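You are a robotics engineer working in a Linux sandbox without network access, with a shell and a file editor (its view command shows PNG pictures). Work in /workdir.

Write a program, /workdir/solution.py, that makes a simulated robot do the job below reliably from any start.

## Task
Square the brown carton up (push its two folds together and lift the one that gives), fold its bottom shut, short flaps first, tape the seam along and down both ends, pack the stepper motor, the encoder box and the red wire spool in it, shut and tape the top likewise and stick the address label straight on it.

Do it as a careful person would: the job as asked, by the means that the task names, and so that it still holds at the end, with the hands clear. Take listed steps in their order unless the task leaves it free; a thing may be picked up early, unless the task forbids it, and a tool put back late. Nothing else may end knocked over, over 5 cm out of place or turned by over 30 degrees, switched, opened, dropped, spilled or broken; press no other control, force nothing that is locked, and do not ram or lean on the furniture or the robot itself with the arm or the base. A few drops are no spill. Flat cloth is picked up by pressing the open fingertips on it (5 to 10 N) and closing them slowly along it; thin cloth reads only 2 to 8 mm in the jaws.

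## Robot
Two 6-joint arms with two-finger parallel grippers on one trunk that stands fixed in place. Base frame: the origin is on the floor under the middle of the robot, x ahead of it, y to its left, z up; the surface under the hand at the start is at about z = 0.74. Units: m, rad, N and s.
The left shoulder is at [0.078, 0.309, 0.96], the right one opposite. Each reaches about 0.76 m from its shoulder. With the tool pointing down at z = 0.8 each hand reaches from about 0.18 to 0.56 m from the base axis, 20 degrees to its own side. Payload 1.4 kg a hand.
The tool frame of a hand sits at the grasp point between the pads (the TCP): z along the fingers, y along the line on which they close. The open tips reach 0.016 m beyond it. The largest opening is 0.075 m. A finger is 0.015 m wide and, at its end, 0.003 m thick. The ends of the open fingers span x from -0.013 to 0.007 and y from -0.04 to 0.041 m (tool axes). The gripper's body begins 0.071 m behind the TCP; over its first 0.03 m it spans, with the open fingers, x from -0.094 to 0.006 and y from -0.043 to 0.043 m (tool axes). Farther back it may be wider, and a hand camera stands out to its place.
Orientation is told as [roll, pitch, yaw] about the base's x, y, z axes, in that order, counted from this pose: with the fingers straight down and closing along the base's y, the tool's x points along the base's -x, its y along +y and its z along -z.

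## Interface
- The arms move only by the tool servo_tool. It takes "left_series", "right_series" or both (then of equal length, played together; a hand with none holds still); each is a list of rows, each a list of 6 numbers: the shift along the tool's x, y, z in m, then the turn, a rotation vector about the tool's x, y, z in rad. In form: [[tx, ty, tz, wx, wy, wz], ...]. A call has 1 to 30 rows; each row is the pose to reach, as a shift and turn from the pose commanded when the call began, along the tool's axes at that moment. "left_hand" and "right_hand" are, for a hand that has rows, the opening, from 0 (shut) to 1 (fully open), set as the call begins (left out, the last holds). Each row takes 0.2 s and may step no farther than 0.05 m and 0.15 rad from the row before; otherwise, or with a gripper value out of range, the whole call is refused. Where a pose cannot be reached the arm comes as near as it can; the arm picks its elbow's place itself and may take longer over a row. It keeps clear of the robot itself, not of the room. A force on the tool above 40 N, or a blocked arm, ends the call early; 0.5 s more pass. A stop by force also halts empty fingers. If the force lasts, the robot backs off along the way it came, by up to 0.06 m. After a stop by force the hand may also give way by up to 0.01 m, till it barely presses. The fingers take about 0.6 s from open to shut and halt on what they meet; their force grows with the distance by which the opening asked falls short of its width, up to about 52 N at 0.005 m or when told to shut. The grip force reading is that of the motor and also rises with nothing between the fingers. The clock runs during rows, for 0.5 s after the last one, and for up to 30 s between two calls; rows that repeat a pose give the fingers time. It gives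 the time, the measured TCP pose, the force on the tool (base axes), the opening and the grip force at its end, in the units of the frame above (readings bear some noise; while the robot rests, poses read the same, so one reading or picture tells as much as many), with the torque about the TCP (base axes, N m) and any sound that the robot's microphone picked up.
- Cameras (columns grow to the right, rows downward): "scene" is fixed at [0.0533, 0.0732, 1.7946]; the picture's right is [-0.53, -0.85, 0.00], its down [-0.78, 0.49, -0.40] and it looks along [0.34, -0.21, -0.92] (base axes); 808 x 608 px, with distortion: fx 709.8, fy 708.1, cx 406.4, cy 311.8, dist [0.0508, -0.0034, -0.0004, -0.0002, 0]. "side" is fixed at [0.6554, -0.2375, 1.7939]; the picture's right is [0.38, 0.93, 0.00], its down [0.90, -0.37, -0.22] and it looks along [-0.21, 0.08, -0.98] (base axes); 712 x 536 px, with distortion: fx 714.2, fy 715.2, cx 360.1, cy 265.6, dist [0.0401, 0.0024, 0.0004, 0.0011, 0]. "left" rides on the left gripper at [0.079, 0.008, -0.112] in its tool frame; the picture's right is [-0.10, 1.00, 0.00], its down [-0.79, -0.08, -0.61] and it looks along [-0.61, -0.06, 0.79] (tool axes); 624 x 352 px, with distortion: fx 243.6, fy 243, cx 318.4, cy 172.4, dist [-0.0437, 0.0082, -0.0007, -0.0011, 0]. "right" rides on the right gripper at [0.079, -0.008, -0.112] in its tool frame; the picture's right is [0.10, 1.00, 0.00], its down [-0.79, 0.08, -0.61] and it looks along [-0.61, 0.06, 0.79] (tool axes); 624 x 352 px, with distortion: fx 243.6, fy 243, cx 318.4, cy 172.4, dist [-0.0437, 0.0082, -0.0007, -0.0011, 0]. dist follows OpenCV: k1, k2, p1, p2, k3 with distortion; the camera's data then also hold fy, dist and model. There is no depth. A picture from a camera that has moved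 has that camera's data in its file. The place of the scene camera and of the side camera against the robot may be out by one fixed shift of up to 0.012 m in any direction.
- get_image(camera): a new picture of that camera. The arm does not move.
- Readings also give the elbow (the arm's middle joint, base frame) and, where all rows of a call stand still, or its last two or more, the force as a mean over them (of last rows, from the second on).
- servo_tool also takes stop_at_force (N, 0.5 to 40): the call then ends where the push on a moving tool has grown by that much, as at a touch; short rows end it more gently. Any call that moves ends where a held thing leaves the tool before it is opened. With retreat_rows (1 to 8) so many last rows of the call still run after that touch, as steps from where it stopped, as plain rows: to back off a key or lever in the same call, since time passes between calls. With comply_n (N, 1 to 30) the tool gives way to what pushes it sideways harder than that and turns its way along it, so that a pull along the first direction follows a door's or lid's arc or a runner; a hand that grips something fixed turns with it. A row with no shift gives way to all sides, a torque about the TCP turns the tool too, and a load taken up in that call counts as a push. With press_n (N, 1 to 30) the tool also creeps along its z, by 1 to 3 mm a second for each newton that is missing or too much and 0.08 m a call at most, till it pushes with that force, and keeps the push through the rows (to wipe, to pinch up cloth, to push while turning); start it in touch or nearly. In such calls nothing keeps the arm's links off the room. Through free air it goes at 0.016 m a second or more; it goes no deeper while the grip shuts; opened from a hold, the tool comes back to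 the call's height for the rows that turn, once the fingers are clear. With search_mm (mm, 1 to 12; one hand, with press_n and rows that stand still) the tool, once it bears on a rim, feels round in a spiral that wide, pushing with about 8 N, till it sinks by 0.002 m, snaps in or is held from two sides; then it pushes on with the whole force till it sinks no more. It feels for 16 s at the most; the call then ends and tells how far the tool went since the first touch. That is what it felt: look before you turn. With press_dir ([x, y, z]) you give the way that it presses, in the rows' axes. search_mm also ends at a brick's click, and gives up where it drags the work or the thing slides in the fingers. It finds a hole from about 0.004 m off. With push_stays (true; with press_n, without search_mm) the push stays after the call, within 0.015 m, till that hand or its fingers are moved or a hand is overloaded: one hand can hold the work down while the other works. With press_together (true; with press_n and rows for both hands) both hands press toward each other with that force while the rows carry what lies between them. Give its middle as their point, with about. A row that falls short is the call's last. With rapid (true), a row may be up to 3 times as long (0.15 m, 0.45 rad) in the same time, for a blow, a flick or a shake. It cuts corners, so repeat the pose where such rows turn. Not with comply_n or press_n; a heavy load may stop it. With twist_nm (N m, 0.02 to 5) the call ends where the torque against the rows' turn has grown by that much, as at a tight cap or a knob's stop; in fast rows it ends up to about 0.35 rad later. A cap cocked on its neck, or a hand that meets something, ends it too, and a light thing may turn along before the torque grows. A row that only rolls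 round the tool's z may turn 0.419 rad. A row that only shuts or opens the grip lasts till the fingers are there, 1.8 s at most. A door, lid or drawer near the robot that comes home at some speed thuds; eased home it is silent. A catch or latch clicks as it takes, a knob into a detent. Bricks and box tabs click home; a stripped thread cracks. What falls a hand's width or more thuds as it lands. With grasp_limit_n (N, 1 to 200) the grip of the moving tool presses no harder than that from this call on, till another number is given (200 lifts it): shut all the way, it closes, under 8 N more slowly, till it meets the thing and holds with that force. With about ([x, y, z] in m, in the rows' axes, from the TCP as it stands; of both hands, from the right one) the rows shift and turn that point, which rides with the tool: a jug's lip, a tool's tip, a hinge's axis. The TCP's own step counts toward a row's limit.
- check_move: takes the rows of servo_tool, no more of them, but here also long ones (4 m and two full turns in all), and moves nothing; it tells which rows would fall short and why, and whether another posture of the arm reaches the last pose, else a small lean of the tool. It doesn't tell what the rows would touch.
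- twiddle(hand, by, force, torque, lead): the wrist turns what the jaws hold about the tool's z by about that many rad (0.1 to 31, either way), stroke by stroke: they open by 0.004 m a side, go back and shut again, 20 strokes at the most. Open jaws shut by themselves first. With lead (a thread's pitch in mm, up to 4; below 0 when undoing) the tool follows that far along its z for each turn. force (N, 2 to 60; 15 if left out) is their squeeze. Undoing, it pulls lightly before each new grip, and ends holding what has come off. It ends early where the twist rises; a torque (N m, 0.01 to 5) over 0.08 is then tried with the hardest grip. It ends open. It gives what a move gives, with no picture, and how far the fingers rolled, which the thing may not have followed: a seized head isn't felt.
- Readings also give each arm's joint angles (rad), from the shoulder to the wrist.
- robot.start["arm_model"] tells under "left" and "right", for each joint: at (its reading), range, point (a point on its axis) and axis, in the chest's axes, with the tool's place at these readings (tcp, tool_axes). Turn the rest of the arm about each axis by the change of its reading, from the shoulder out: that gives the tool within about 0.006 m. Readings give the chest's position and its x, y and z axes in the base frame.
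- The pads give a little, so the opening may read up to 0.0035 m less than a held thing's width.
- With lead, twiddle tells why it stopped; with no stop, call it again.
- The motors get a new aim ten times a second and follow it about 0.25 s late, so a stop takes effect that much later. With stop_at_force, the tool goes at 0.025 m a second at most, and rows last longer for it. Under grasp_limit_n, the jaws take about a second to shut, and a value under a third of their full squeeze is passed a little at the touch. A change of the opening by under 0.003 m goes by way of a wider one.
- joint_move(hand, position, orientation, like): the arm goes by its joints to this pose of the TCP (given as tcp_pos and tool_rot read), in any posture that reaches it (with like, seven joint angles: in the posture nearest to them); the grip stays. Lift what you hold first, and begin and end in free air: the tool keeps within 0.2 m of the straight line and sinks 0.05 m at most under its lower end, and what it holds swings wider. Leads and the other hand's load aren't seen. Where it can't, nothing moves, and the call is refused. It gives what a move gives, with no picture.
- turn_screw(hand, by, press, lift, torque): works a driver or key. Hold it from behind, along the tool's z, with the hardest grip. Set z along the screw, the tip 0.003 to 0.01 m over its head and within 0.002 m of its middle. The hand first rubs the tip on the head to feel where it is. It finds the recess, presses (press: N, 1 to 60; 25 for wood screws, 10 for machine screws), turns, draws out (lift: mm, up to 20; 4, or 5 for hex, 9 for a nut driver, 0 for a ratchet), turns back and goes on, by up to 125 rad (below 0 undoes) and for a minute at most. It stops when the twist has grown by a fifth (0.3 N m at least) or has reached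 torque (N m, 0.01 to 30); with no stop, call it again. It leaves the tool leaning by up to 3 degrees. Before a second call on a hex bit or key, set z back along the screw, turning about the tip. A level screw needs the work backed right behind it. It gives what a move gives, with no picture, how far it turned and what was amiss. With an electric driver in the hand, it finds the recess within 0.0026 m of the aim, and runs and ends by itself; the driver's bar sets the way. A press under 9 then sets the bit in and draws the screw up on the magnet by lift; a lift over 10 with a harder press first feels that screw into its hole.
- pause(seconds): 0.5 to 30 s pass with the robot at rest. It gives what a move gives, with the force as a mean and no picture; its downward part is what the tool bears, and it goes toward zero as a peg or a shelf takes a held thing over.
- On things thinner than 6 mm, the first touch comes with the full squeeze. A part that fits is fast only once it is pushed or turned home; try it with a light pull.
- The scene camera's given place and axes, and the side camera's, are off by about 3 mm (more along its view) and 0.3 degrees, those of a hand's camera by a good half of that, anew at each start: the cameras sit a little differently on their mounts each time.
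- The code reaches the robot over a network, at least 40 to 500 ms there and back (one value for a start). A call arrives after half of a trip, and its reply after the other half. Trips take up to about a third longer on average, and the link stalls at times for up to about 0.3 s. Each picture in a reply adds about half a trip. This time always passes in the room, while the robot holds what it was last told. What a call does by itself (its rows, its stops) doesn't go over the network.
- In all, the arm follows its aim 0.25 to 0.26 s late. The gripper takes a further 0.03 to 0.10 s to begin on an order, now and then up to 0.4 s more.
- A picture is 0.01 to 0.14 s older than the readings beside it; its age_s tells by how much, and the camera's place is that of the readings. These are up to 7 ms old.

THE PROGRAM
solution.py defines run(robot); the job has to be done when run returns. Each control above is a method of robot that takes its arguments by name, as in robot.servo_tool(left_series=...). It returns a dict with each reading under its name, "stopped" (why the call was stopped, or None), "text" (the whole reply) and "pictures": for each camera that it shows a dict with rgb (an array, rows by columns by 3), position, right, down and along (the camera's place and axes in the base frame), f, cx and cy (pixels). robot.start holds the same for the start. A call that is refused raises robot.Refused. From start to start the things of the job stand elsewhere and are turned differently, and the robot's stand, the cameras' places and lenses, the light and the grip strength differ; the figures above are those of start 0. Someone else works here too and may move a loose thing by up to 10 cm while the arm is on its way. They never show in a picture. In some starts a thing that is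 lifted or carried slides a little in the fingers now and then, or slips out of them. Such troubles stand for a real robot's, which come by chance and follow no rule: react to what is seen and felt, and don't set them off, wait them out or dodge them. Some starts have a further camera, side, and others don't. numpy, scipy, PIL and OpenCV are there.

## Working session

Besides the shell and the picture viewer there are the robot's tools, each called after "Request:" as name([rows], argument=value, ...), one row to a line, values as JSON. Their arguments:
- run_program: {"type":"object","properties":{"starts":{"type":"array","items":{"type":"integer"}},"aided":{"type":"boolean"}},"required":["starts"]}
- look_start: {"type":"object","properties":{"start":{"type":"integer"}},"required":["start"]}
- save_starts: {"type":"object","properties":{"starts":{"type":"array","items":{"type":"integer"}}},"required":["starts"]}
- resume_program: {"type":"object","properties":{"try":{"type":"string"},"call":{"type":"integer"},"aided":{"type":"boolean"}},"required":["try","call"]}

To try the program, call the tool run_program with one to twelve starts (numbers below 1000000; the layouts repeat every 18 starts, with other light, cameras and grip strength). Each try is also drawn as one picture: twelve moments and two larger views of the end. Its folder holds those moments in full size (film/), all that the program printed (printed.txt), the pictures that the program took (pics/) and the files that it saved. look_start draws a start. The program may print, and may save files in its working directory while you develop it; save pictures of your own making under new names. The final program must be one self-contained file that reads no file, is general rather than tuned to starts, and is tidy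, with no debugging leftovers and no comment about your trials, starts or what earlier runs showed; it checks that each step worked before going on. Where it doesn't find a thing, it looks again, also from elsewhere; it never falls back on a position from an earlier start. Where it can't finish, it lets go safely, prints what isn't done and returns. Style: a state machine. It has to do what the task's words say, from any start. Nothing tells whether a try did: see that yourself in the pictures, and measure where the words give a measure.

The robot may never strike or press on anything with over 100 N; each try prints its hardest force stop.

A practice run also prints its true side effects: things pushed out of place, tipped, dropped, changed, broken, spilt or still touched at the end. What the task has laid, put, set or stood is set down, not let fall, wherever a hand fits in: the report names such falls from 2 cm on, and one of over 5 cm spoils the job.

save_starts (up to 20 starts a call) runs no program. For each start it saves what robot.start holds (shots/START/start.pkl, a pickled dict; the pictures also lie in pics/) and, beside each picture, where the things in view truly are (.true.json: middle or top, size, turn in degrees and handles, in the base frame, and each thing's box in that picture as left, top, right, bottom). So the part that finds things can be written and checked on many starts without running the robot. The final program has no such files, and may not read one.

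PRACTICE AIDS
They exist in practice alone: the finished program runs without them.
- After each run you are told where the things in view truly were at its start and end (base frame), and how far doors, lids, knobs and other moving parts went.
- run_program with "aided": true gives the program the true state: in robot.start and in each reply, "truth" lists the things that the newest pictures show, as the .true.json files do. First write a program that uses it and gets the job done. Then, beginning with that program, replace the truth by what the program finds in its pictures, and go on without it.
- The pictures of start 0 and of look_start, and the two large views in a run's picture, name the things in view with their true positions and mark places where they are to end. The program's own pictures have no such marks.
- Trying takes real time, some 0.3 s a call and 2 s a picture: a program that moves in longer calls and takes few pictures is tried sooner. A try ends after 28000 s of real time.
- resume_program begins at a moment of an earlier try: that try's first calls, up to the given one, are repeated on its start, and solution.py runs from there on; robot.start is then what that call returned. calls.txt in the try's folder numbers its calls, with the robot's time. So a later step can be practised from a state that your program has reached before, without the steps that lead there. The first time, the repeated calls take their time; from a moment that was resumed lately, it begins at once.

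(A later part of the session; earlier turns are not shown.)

```bash
cd /workdir && ls && wc -l src/*.py && grep -n "def " src/job.py && cat mk.sh
```

```text
__pycache__
crop.sh
exp
last.sh
lg.sh
mk.sh
old
pics
runs
seq.sh
shots
solution.py
src
start0
tools
v
   167 src/base0.py
   144 src/bot.py
    68 src/carton.py
   119 src/dev.py
   195 src/find.py
   941 src/job.py
   209 src/kin.py
   121 src/plan.py
   248 src/see.py
  2212 total
12:    def __init__(self, robot):
18:    def limb(self, side, opening=None):
22:    def boxes(self, but=()):
27:    def obstacles(self, side=None, but=()):
32:    def travel(self, side, goal, opening=None, but=(), speed=0.22):
42:    def park(self, *sides):
48:    def look(self, side, target, distances, slope=30, bearing=None):
62:    def shoot(self, camera):
65:    def overview(self):
78:    def free_cells(self, margin, but=()):
85:    def locate(self, name, views):
105:    def sight(self, name, sides, distances):
114:    def examine(self, guesses=None, sides=SIDES, shear=0.04, folds=0.1):
135:    def trace(self, name, fit):
155:def grasps(name):
166:def load_of(name, grasp):
172:def gun_at(S, roller, lean):
186:    def __init__(self, robot):
191:    def work(self, state='survey'):
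195:    def step(self, state):
208:    def recover(self):
230:    def give_up(self, state):
234:    def survey(self):
239:    def flat_spot(self):
246:    def work_spot(self, yaw=90):
249:    def wanted_room(self):
260:    def make_room(self):
269:    def set_aside(self, name):
288:    def slots(self, name):
300:    def endings(self, side, name, goals):
312:    def choose_grasp(self, side, name, place, endings, ways=None):
323:    def shift(self, name, goals, least=-1.0):
342:    def raised(self, side, T, height, middle=None):
349:    def find_from_above(self, side, name, T):
362:    def take(self, side, name, T, grasp):
380:    def put(self, side, goal, height=0.06, middle=None):
398:    def let_go(self, side, opening, height=0.06, middle=None):
403:    def align(self):
437:    def both_to(self, goals, openings):
439:        def room(side):
448:    def backstop(self, F, reach, tilt):
453:    def touch_table(self, poses):
463:    def raise_fold(self):
481:        def push(angle, force, lift=1.0):
486:        def span():
508:    def both(self, steps, speed, **options):
511:    def square_up(self):
524:        def corner(degrees, tilt, right=0.0, up=0.0):
532:        def press(degrees, push, down, right=0.0):
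556:    def end_grasp(self, side, path, offset, spins):
570:    def carry(self, stance, place):
587:        def hold(k, off, force=0.0, shift=0.0):
604:    def bring(self, yaw):
612:    def stand_up(self):
623:    def on_short_flap(self, side, face, folds, tilts):
632:    def fold_short(self):
653:    def on_lid(self, x, y, z, force=0.0, tilt=46, turn=10):
658:    def fold_long(self):
666:        def pin(side, roll, opening, y, force=0.0, out=0.0, up=0.0):
672:        def pins(**where):
692:    def fold_far(self):
716:    def turn(self):
721:    def at_gun(self, poses):
727:    def take_gun(self):
735:    def tape(self):
742:        def aim(x, z, lean, fx=0, fz=0):
746:        def roll(free, *points, speed=0.05, rest=0):
798:    def beside_seam(self, S, grasp):
813:    def return_gun(self):
817:    def check_seam(self):
827:    def lay_gun(self):
831:    def flare(self):
848:    def pack(self):
865:    def take_label(self):
888:    def stick_label(self):
908:        def tips(x, y, z=0.0, force=0.0):
926:    def tidy(self):
935:    def best(self, side, tip, Rs, opening=0.0):
#!/bin/bash
cd /workdir; cat src/kin.py src/bot.py src/plan.py src/see.py src/find.py src/carton.py src/job.py src/dev.py "$@" > solution.py; python3 -m py_compile solution.py && echo built
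```

```bash
cd /workdir && sed -n 1,402p src/job.py
```

```text
UNKNOWN = [box(frame([.65, -.2, .7]), .5, 1, .125), box(frame([.85, -.25, .9]), .3, .35, .11)]
# Postures (degrees) from which the hands' cameras cover the table.
SURVEY = {'right': [(29, 1, 91, 75, 34, -105), (6, 25, 100, 41, 54, -96), (-1, -18, 114, 74, 5, -25), (-51, 7, 125, 40, -63, 93)],
          'left': [(4, 13, 115, 47, 54, -97), (-21, 5, 86, 79, 11, 10), (-53, -3, 100, 62, -24, 95), (-48, 38, 60, 75, -44, 78)]}


class Bench:
    """What is known of the table, and the ways of moving over it and looking at it."""

    def __init__(self, robot):
        self.bot = Bot(robot)
        self.eyes = Eyes(self.bot)
        self.places, self.carton, self.examined = {}, None, None
        self.front = self.left = None

    def limb(self, side, opening=None):
        held = self.bot.holding.get(side)
        return Limb(self.bot.arm[side], self.bot.opening(side) if opening is None else opening, load_of(*held) if held else NO_LOAD)

    def boxes(self, but=()):
        but = [*but, *(held.name for held in self.bot.holding.values())]
        boxes = [b for name, place in self.places.items() if name not in but for b in boxes_of(name, place)]
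        return boxes + (self.carton.boxes() if self.carton and CARTON not in but else [])

    def obstacles(self, side=None, but=()):
        """All that is in the way of one arm, or of both."""
        boxes = TRUNK + [TABLE_TOP] + (self.boxes(but) if self.places else UNKNOWN)
        return boxes + ([self.limb(OTHER[side]).body(self.bot.angles(OTHER[side]))] if side else [])

    def travel(self, side, goal, opening=None, but=(), speed=0.22):
        """Through free air to a pose."""
        bot = self.bot
        q, room = bot.arm[side].solve(goal)
        if room < -0.1:
            raise Trouble('a pose is out of reach')
        limb = self.limb(side, max(bot.opening(side), opening or 0))
        way = limb.route(bot.angles(side), bot.arm[side].within(q), self.obstacles(side, but))
        bot.swing({side: way}, speed, grips=None if opening is None else {side: opening})

    def park(self, *sides):
        for side in sides:
            spot = tip_at(V(.27, .5 * OUT[side], .98), tilted(rad(25) * OUT[side], rad(25)))
            if gap(self.bot.pose(side), spot)[0] > 0.04:
                self.travel(side, spot)

    def look(self, side, target, distances, slope=30, bearing=None):
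        """A picture of the target by this hand's camera, at about that slope to the vertical and towards that bearing."""
        bot = self.bot
        poses = np.concatenate([self.eyes.vantage(side, target, ANY_WAY, d) for d in distances])
        ray = target - (poses @ self.eyes.mount[side])[:, :3, 3]
        amiss = (np.arccos(-ray[:, 2] / np.linalg.norm(ray, axis=1)) - rad(slope)) ** 2
        if bearing is not None:
            amiss += 0.25 * wrap(np.arctan2(ray[:, 1], ray[:, 0]) - bearing) ** 2
        keep = np.argsort(amiss)[:len(amiss) // 3]
        q, mark = self.limb(side).rate(poses[keep], self.obstacles(side), False)
        far = 0.1 * ((q - bot.angles(side)) ** 2).sum(1)
        self.travel(side, poses[keep[np.argmin(6 * (1 - mark) ** 2 + 4 * amiss[keep] + far)]])
        return self.shoot(side)

    def shoot(self, camera):
        return self.eyes.shoot(camera)

    def overview(self):
        """Pictures of the whole table."""
        self.park('left')
        views = []
        for side in ('right', 'left'):
            for posture in SURVEY[side]:
                self.travel(side, self.bot.arm[side].pose(np.radians(posture)), 0.0)
                views.append(self.shoot(side))
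            if side == 'right':
                self.park(side)
                views += [self.shoot(camera) for camera in self.eyes.fixed]
        return views

    def free_cells(self, margin, but=()):
        """The cells of the map that lie on the table and this far from all things."""
        points = np.dstack([MAP, np.full(MAP.shape[:2], TABLE + 0.02)])
        inside = (MAP[..., 0] > self.front + margin) & (MAP[..., 1] < self.left - margin) & (MAP[..., 1] > self.places[GUN][1] - 0.12)
        inside &= (MAP - self.places[LEAFLET][:2]) @ level(self.places[LEAFLET][2])[:2] < 0.1
        return inside & (distances(points, [(T, half + 0.03 * EZ) for T, half in self.boxes(but)]) > margin)

    def locate(self, name, views):
        """Finds a thing in these views, at its place or near it; tells how far it was from there."""
        known = self.places[name]
        for view in views:
            view.hide(solids(self.carton.boxes()) if self.carton else [], 1)
        fit = self.eyes.fit(views, [model_of(name, known)], (20, 14, 10, 6, 4, 3))
        if fit.share < SURE:
            near = self.free_cells(0.0, [name]) & (np.linalg.norm(MAP - known[:2], axis=-1) < 0.15)
            yaws = [y for y in KINDS[name].yaws if name in ITEMS or abs(wrap(rad(y) - known[2], math.pi if name == FLAT else 2 * math.pi)) < 0.7]
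            place = search(views, KINDS[name].patches, yaws, near)[0]
            if name == FLAT:
                place[2] = known[2] + wrap(place[2] - known[2], math.pi)
            fit = max(fit, refine(self.eyes, name, views, place, (20, 14, 10, 6, 4, 3)), key=lambda f: f.share)
        self.trace(name, fit)
        if fit.share < LIKELY:
            return None
        self.eyes.learn(fit)
        self.places[name] = fit.numbers
        return norm(fit.numbers[:2] - known[:2])

    def sight(self, name, sides, distances):
        """Looks at a thing from near by; where it isn't found, from farther off and from elsewhere."""
        for slope, more in ((30, 0), (15, .1), (45, .06)):
            target = on_table(*self.places[name], .02)[:3, 3]
            moved = self.locate(name, [self.look(side, target, np.add(distances, more), slope) for side in sides])
            if moved is not None:
                return moved
        raise Trouble('the %s is not to be seen' % name)

    def examine(self, guesses=None, sides=SIDES, shear=0.04, folds=0.1):
        """Looks at the carton and keeps the one of these guesses that fits best, put right."""
        if not guesses and self.carton is self.examined:
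            return
        guesses = guesses or [self.carton]
        spread = [.02, .02, .12, shear] + [folds] * 4
        for slope, bearing, more, enough in ((45, 60, 0, 0.7), (30, 90, .04, 0.66), (55, 30, .04, 0.58)):
            target = self.carton.pose()[:3, 3]
            views = [self.look(side, target, (.36 + more, .4 + more), slope, -OUT[side] * rad(bearing)) for side in sides]
            for shifts in ([(0, 0)], [(x, y) for x in (-.06, 0, .06) for y in (-.06, 0, .06)]):
                tried = [guess.changed(place=guess.numbers[:3] + [x, y, 0]) for guess in guesses for x, y in shifts]
                fit, guess = max(((self.eyes.fit(views, [g.model(spread)], (30, 20, 14, 10, 6, 4)), g) for g in tried), key=lambda pair: pair[0].share)
                if fit.share < enough:
                    fit = self.eyes.fit(views, [guess._replace(numbers=fit.numbers).model(spread)], (30, 20, 14, 10, 6, 4))
                self.trace(CARTON, fit)
                if fit.share >= enough:
                    self.eyes.learn(fit)
                    self.carton = self.examined = guess._replace(numbers=fit.numbers)
                    return
        raise Trouble('the carton is not to be made out')

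    def trace(self, name, fit):
        pass


SURE, LIKELY = 0.6, 0.4
Held = namedtuple('Held', 'name grasp')
Goals = namedtuple('Goals', 'poses marks boxes height middle', defaults=(0.06, None))
FLARED = np.radians([-40, 0, -40, 0])
Grasp = namedtuple('Grasp', 'pose grasp goal mark')
WIDTH = {MOTOR: 0.042, ENCODER: 0.048, SPOOL: 0.05, GUN: 0.022}
# Turned by so many degrees, a thing is the same to the hand.
ALIKE = {MOTOR: 90, ENCODER: 180, SPOOL: 10, GUN: 360}
# In the tape gun's frame: its roller, its centre of gravity, and the pose of the hand that works it.
ROLLER, GUN_CENTRE, GUN_WEIGHT = V(.141, -.0495, .029), V(.01, 0, .029), 4.2
GUN_GRASP = frame([-.06, -.017, .023], axes_zy(Ry(rad(-20)) @ -EZ, -EY))
# How far the roller's axis is from the inner face of the board that it rolls on.
RIDE = 0.012 + BOARD


@lru_cache(None)
def grasps(name):
    """Poses of the hand on a thing, in the thing's frame; for each the ways to come at it, square or somewhat askew; and their costs."""
    askew = [(0, 0)] if name in (SPOOL, GUN) else [(twist, lean) for twist in (0, -10, 10, -20, 20) for lean in (0, -12, 12)]
    ways = [(yaw + twist, lean, 0.005 * abs(twist) + 0.012 * abs(lean)) for twist, lean in askew for yaw in range(0, 360, ALIKE[name])]
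    p = GUN_GRASP[:3, 3] if name == GUN else V(0, 0, 2 * KINDS[name].parts[0][1][2] - 0.01)
    found = [(frame(p, tilted(0, rad(tilt))), [frame(p, Rz(rad(yaw)) @ Rx(rad(lean)) @ tilted(0, rad(tilt))) for yaw, lean, _ in ways],
              [cost + 0.004 * max(tilt - 32, 0) + 0.001 * max(-tilt, 0) for _, _, cost in ways])
             for tilt in (-36, -32, -28, -24, -16, -8, -4, 0, 4, 8, 12, 16, 20, 24, 28, 32, 36, 40, 44, 48, 52)]
    return [np.array(column) for column in zip(*found)]


def load_of(name, grasp):
    """A thing in the hand, as balls."""
    parts = KINDS[name].parts[name == LABEL:]
    return np.array([(*apply(inv(grasp) @ T, [x, 0, 0]), max(half[1:]) + 0.004) for T, half in parts for x in {half[1] - half[0], half[0] - half[1]}])


def gun_at(S, roller, lean):
    """The gun's pose with its roller at this point of the frame S, and its handle leaning so many degrees over the x axis."""
    R = Ry(rad(180 - lean)) @ Rx(-math.pi / 2)
    return S @ frame(roller - R @ ROLLER, R)


MOST_VISITS = {'make_room': 10, 'align': 12, 'raise_fold': 6, 'square_up': 8, 'stand_up': 7, 'fold_short': 8, 'fold_long': 8, 'pack': 18,
               'turn': 7, 'take_gun': 6}
AGAIN_FROM = {'raise_fold': 'align', 'fold_far': 'fold_long', 'tape': 'turn', 'return_gun': 'check_seam'}


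class Job(Bench):
    """The state machine: each state is a method that does one step, checks it and names the next state."""

    def __init__(self, robot):
        super().__init__(robot)
        self.visits = Counter()
        self.gun_home, self.packed, self.doubts = None, {}, []

    def work(self, state='survey'):
        while state:
            state = self.step(state)

    def step(self, state):
        """Runs one state and names the next; after trouble, that is the state from which to try again."""
        self.visits[state] += 1
        if self.visits[state] > MOST_VISITS.get(state, 4):
            self.give_up(state)
            return None
        try:
            return getattr(self, state)()
        except Trouble as why:
            print('%s: %s' % (state, why))
            self.recover()
            return AGAIN_FROM.get(state, state)

    def recover(self):
        """Draws the hands back, sets down what they still hold, and notes where a lost thing must have fallen."""
        bot, self.examined = self.bot, None
        for _ in range(3):
            try:
                lost = {side: held for side, held in bot.holding.items() if held.name in WIDTH and bot.opening(side) < WIDTH[held.name] - 0.012}
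                for side, (name, grasp) in lost.items():
                    T = bot.pose(side) @ inv(grasp)
                    self.places[name] = V(*T[:2, 3], heading(T[:3, 0]))
                    del bot.holding[side]
                bot.move({s: [T, self.raised(s, shifted(T, -0.02 * T[:3, 2]), 0.05)] for s in SIDES for T in [bot.pose(s)]}, 0.12)
                bot.retune()
                for side, (name, _) in list(bot.holding.items()):
                    if name == GUN:
                        self.lay_gun()
                    elif name in ITEMS:
                        self.put(side, on_table(*self.places[name]))
                self.park(*SIDES)
                return
            except Trouble as why:
                print('drawing back: %s' % why)

    def give_up(self, state):
        self.recover()
        print('Not done: the job is left off at the step "%s".' % state.replace('_', ' '))

    def survey(self):
        self.places, self.front, self.left = take_stock(self.eyes, self.overview())
        self.gun_home = self.places[GUN]
        return 'make_room'

    def flat_spot(self):
        """Where the flat carton is opened: across the robot, next to the tape gun, and short of the feeder and the leaflet."""
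        y = self.places[GUN][1] + 0.32
        beside = 1.4 * max(self.places[LABEL][1] - y - 0.32, 0)
        farthest = min(0.42, 0.66 + 0.85 * y, self.places[LEAFLET][0] - 0.17, self.places[LABEL][0] - 0.19 + beside)
        return V(max(self.front + 0.125, farthest), y, math.pi / 2)

    def work_spot(self, yaw=90):
        return V(np.clip(0.43, self.front + 0.11, self.front + 0.21), -0.155, rad(yaw))

    def wanted_room(self):
        """How far each cell of the map lies outside the room that the work on the carton takes."""
        spot = self.work_spot()
        boxes = [box(on_table(*spot), 0.14, 0.13, 1)]
        if FLAT in self.places:
            start, goal = self.places[FLAT], self.flat_spot()
            goal[2] = start[2] + wrap(goal[2] - start[2])
            boxes += [box(on_table(*place), 0.195, TUBE + 0.005, 1) for place in np.linspace(start, goal, 7)]
            boxes.append(box(on_table(*goal) @ frame([0.25, 0, 0]), 0.06, 0.08, 1))
        return distances(np.dstack([MAP, np.full(MAP.shape[:2], TABLE)]), boxes)

    def make_room(self):
        room = self.wanted_room()
        spare = {name: room.flat[np.linalg.norm(MAP - self.places[name][:2], axis=-1).argmin()] for name in ITEMS}
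        name = min(spare, key=spare.get)
        if spare[name] > 0.04:
            return 'align'
        self.set_aside(name)
        return 'make_room'

    def set_aside(self, name):
        """Puts an item on a free spot out of the carton's way, where the right hand can take it."""
        reach = {side: np.linalg.norm(MAP - self.bot.arm[side].base[:2], axis=-1) for side in SIDES}
        room = self.wanted_room()
        cost = reach['right'] + 6 * np.maximum(0.06 - room, 0) + 3 * (room < 0.046) + 5 * (reach['left'] > 0.57) + 5 * (MAP[..., 0] < 0.23)
        cost += sum(weight * ~self.free_cells(margin, [name]) for margin, weight in ((0.03, 5), (0.042, 0.2), (0.055, 0.06), (0.07, 0.03)))
        places = []
        for _ in range(4):
            spot = MAP.reshape(-1, 2)[cost.argmin()]
            if not places or cost.min() < 3:
                places += [V(*spot, rad(yaw)) for yaw in range(0, ALIKE[name], 15)]
            cost += np.linalg.norm(MAP - spot, axis=-1) < 0.035
        slots = self.slots(name)
        endings = self.endings('right', name, slots)
        marks = V(*[self.choose_grasp('right', name, place, endings, 360 // ALIKE[name]).mark for place in places])
        self.note('stage ()', marks.max(), endings[1].max())
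        goals = np.array([on_table(*place) for place in places])
        self.shift(name, Goals(goals, np.minimum(marks + 0.7 - marks.max(), 0.7) * 2 - 0.7, self.obstacles(None, [name])))

    def slots(self, name):
        """Where in the carton an item may go: the first two at the ends, the last between them."""
        upright = self.carton if self.carton and self.carton.sealed else Carton(STANDING, True, np.r_[self.work_spot(), 0, FLARED])
        floor, half = upright.floor(), KINDS[name].parts[0][1]
        inside = upright.boxes() + [box(floor @ P @ T, *size) for item, P in self.packed.items() for T, size in KINDS[item].parts]
        xs = {MOTOR: (0.08,), ENCODER: (-0.064,), SPOOL: (0, 0.008, 0.016, 0.024)}[name]
        yaws = (0,) if name == SPOOL else range(-20, 21, 10)
        goals = np.array([floor @ frame([x, y, 0], Rz(rad(yaw))) for x in xs for y in (0, -0.012, 0.012) for yaw in yaws])
        girth = drum(frame([0, 0, 0.025]), half[0], 0) if name == SPOOL else solid(frame([0, 0, 0.025]), *half[:2], 0)
        marks = V(*[distances(apply(goal, girth), inside).min() / (0.02 if name == SPOOL else 0.007) for goal in goals])
        return Goals(goals, marks, self.obstacles(None, [name, CARTON, FLAT]) + inside, WALL + FLAP + 0.025, floor[:3, 3])

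    def endings(self, side, name, goals):
        """For each grasp of the thing, the best of the goals and its mark."""
        places = np.concatenate([goals.poses @ frame(R=Rz(rad(yaw))) for yaw in range(0, 360, ALIKE[name])])
        limb, poses = self.limb(side, WIDTH[name] + 0.014), places[:, None] @ grasps(name)[0]
        own = np.resize(goals.marks, len(places))[:, None]
        marks = np.minimum(own, 0.9) * np.ones(poses.shape[:2])
        for z in np.linspace(0, goals.height, 1 + round(goals.height / 0.05)):
            ok = marks > -0.5
            marks[ok] = np.minimum(marks[ok], limb.rate(self.raised(side, poses[ok], z, goals.middle), goals.boxes, False)[1])
        marks += 0.01 * own
        return places[marks.argmax(0)], marks.max(0)

    def choose_grasp(self, side, name, place, endings, ways=None):
        """The grasp with which the hand has most room, both in taking the thing from this place and in putting it down."""
        held, approach, cost = grasps(name)
        poses, cost = on_table(*place) @ approach[:, :ways], cost[:, :ways]
        q, first = self.limb(side, OPEN).rate(poses, self.obstacles(None, [name, FLAT][:1 + bool(ways)]), False)
        first = np.minimum(first, self.limb(side).rate(self.raised(side, poses, 0.07), [])[1])
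        mark = np.minimum(first.reshape(cost.shape), endings[1][:, None]) - cost + 0.05 * np.minimum(first, 0.7).reshape(cost.shape)
        far = ((q - self.bot.angles(side)) ** 2).sum(1).reshape(cost.shape)
        best = np.unravel_index((mark - 0.008 * far).argmax(), mark.shape)
        return Grasp(poses[best], held[best[0]], endings[0][best[0]], mark[best])

    def shift(self, name, goals, least=-1.0):
        """Brings a thing to one of the goals with the hand that is better placed for that; tells if one had room enough."""
        endings = {side: self.endings(side, name, goals) for side in SIDES}
        plans = {side: self.choose_grasp(side, name, self.places[name], endings[side]) for side in SIDES}
        side = max(SIDES, key=lambda s: plans[s].mark + 0.02 * OUT[s])
        if plans[side].mark < least * endings['right'][1].max() - 0.06:
            return False
        self.park(OTHER[side])
        self.find_from_above(side, name, plans[side].pose)
        plan = self.choose_grasp(side, name, self.places[name], endings[side])
        self.note('take', side, name, describe(plan.pose), describe(plan.goal @ plan.grasp), plan.mark)
        if plan.mark < min(plans[side].mark, 0.2) - 0.1:
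            raise Trouble('the %s is no longer where the hand can take it' % name)
        self.take(side, name, plan.pose, plan.grasp)
        self.put(side, plan.goal, goals.height, goals.middle)
        if OUT[side] * self.bot.pose(side)[1, 3] < -0.03 and goals.height < WALL:
            self.park(side)
        return True

    def raised(self, side, T, height, middle=None):
        """The pose this much higher, and nearer to a middle; high up the wrist can only hold the hand leaning away from the shoulder."""
        p = T[..., :3, 3]
        out, inward = p - self.bot.arm[side].base, 0 if middle is None else (middle - p) * [2, 2, 0]
        Z = Rz(np.arctan2(out[..., 1], out[..., 0]))
        return frame(p + height * (EZ + inward), Z @ Ry(-2.6 * max(height - 0.025, 0)) @ Z.swapaxes(-1, -2) @ T[..., :3, :3])

    def find_from_above(self, side, name, T):
        """Looks at a thing with the hand turned as for the grasp T, so that the arm's flaws are alike in both."""
        distance = 0.27 if name == GUN else 0.19
        for _ in range(4):
            above = shifted(self.eyes.vantage(side, V(*self.places[name][:2], T[2, 3]), T[:3, :3], distance), 0, 0, 0.01)
            if self.limb(side, OPEN).rate(above, self.obstacles(side), False)[1][0] > 0.4:
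                self.travel(side, above, OPEN)
                moved = self.locate(name, [self.shoot(side)])
                if moved is not None and moved < 0.025:
                    return
            if self.sight(name, [side], (distance + 0.01, distance + 0.05)) < 0.025:
                return

    def take(self, side, name, T, grasp):
        """Comes down on a thing to the pose T, grips it and lifts it; the grasp is the hand's pose in the thing's frame."""
        bot = self.bot
        way = [self.raised(side, T, z) for z in (0.06, 0.025, 0)]
        self.travel(side, way[0], OPEN)
        lack = (way[0] - bot.pose(side))[:3, 3]
        bot.move({side: [shifted(pose, lack) for pose in way[:2]]}, 0.1)
        bot.settle({side: way[1]})
        bot.move({side: shifted(bot.aim(side), 0, 0, -0.025)}, 0.08)
        bot.grip({side: WIDTH[name] + 0.016}, 2)
        bot.grip({side: 0}, 6, grasp_limit_n=200 if name == GUN else 35)
        self.note('gripped', bot.opening(side), (bot.pose(side) - T)[:3, 3])
        if abs(bot.opening(side) - WIDTH[name]) > 0.009 or gap(bot.pose(side), T)[0] > 0.016:
            self.let_go(side, OPEN)
            raise Trouble('the %s was not gripped' % name)
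        bot.holding[side] = Held(name, shifted(grasp, 0, 0, bot.pose(side)[2, 3] - T[2, 3]))
        bot.move({side: [self.raised(side, bot.aim(side), z) for z in (0.025, 0.07)]}, 0.08)

    def put(self, side, goal, height=0.06, middle=None):
        """Sets what the hand holds down at this pose."""
        bot, (name, grasp) = self.bot, self.bot.holding[side]
        T = goal @ grasp
        way = [self.raised(side, T, z, middle) for z in np.linspace(height, 0.025, 5)]
        self.travel(side, way[0], speed=0.16)
        lack = (way[0] - bot.pose(side))[:3, 3]
        bot.move({side: [shifted(pose, lack) for pose in way]}, 0.12)
        if bot.pose(side)[2, 3] < way[-1][2, 3] + 0.02:
            bot.settle({side: way[-1]})
            bot.move({side: shifted(bot.aim(side), (T - way[-1])[:3, 3] - (0.013 if name == GUN else 0.005) * EZ)}, 0.06, rest=1)
        self.note('put', bot.opening(side), (bot.pose(side) - T)[:3, 3])
        if bot.opening(side) < WIDTH[name] / 2 or bot.pose(side)[2, 3] > T[2, 3] + 0.016:
            bot.move({side: way[::-1]}, 0.12)
            raise Trouble('the %s could not be set down' % name)
        self.places[name] = V(*goal[:2, 3], heading(goal[:3, 0]))
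        self.let_go(side, bot.opening(side) + (0.04 if name == GUN else 0.014), height, middle)

    def let_go(self, side, opening, height=0.06, middle=None):
        self.bot.holding.pop(side, None)
        self.bot.grip({side: opening}, 3, grasp_limit_n=200)
        self.bot.move({side: [self.raised(side, self.bot.pose(side), z, middle) for z in np.linspace(0, height, 5)[1:]]}, 0.15)
```

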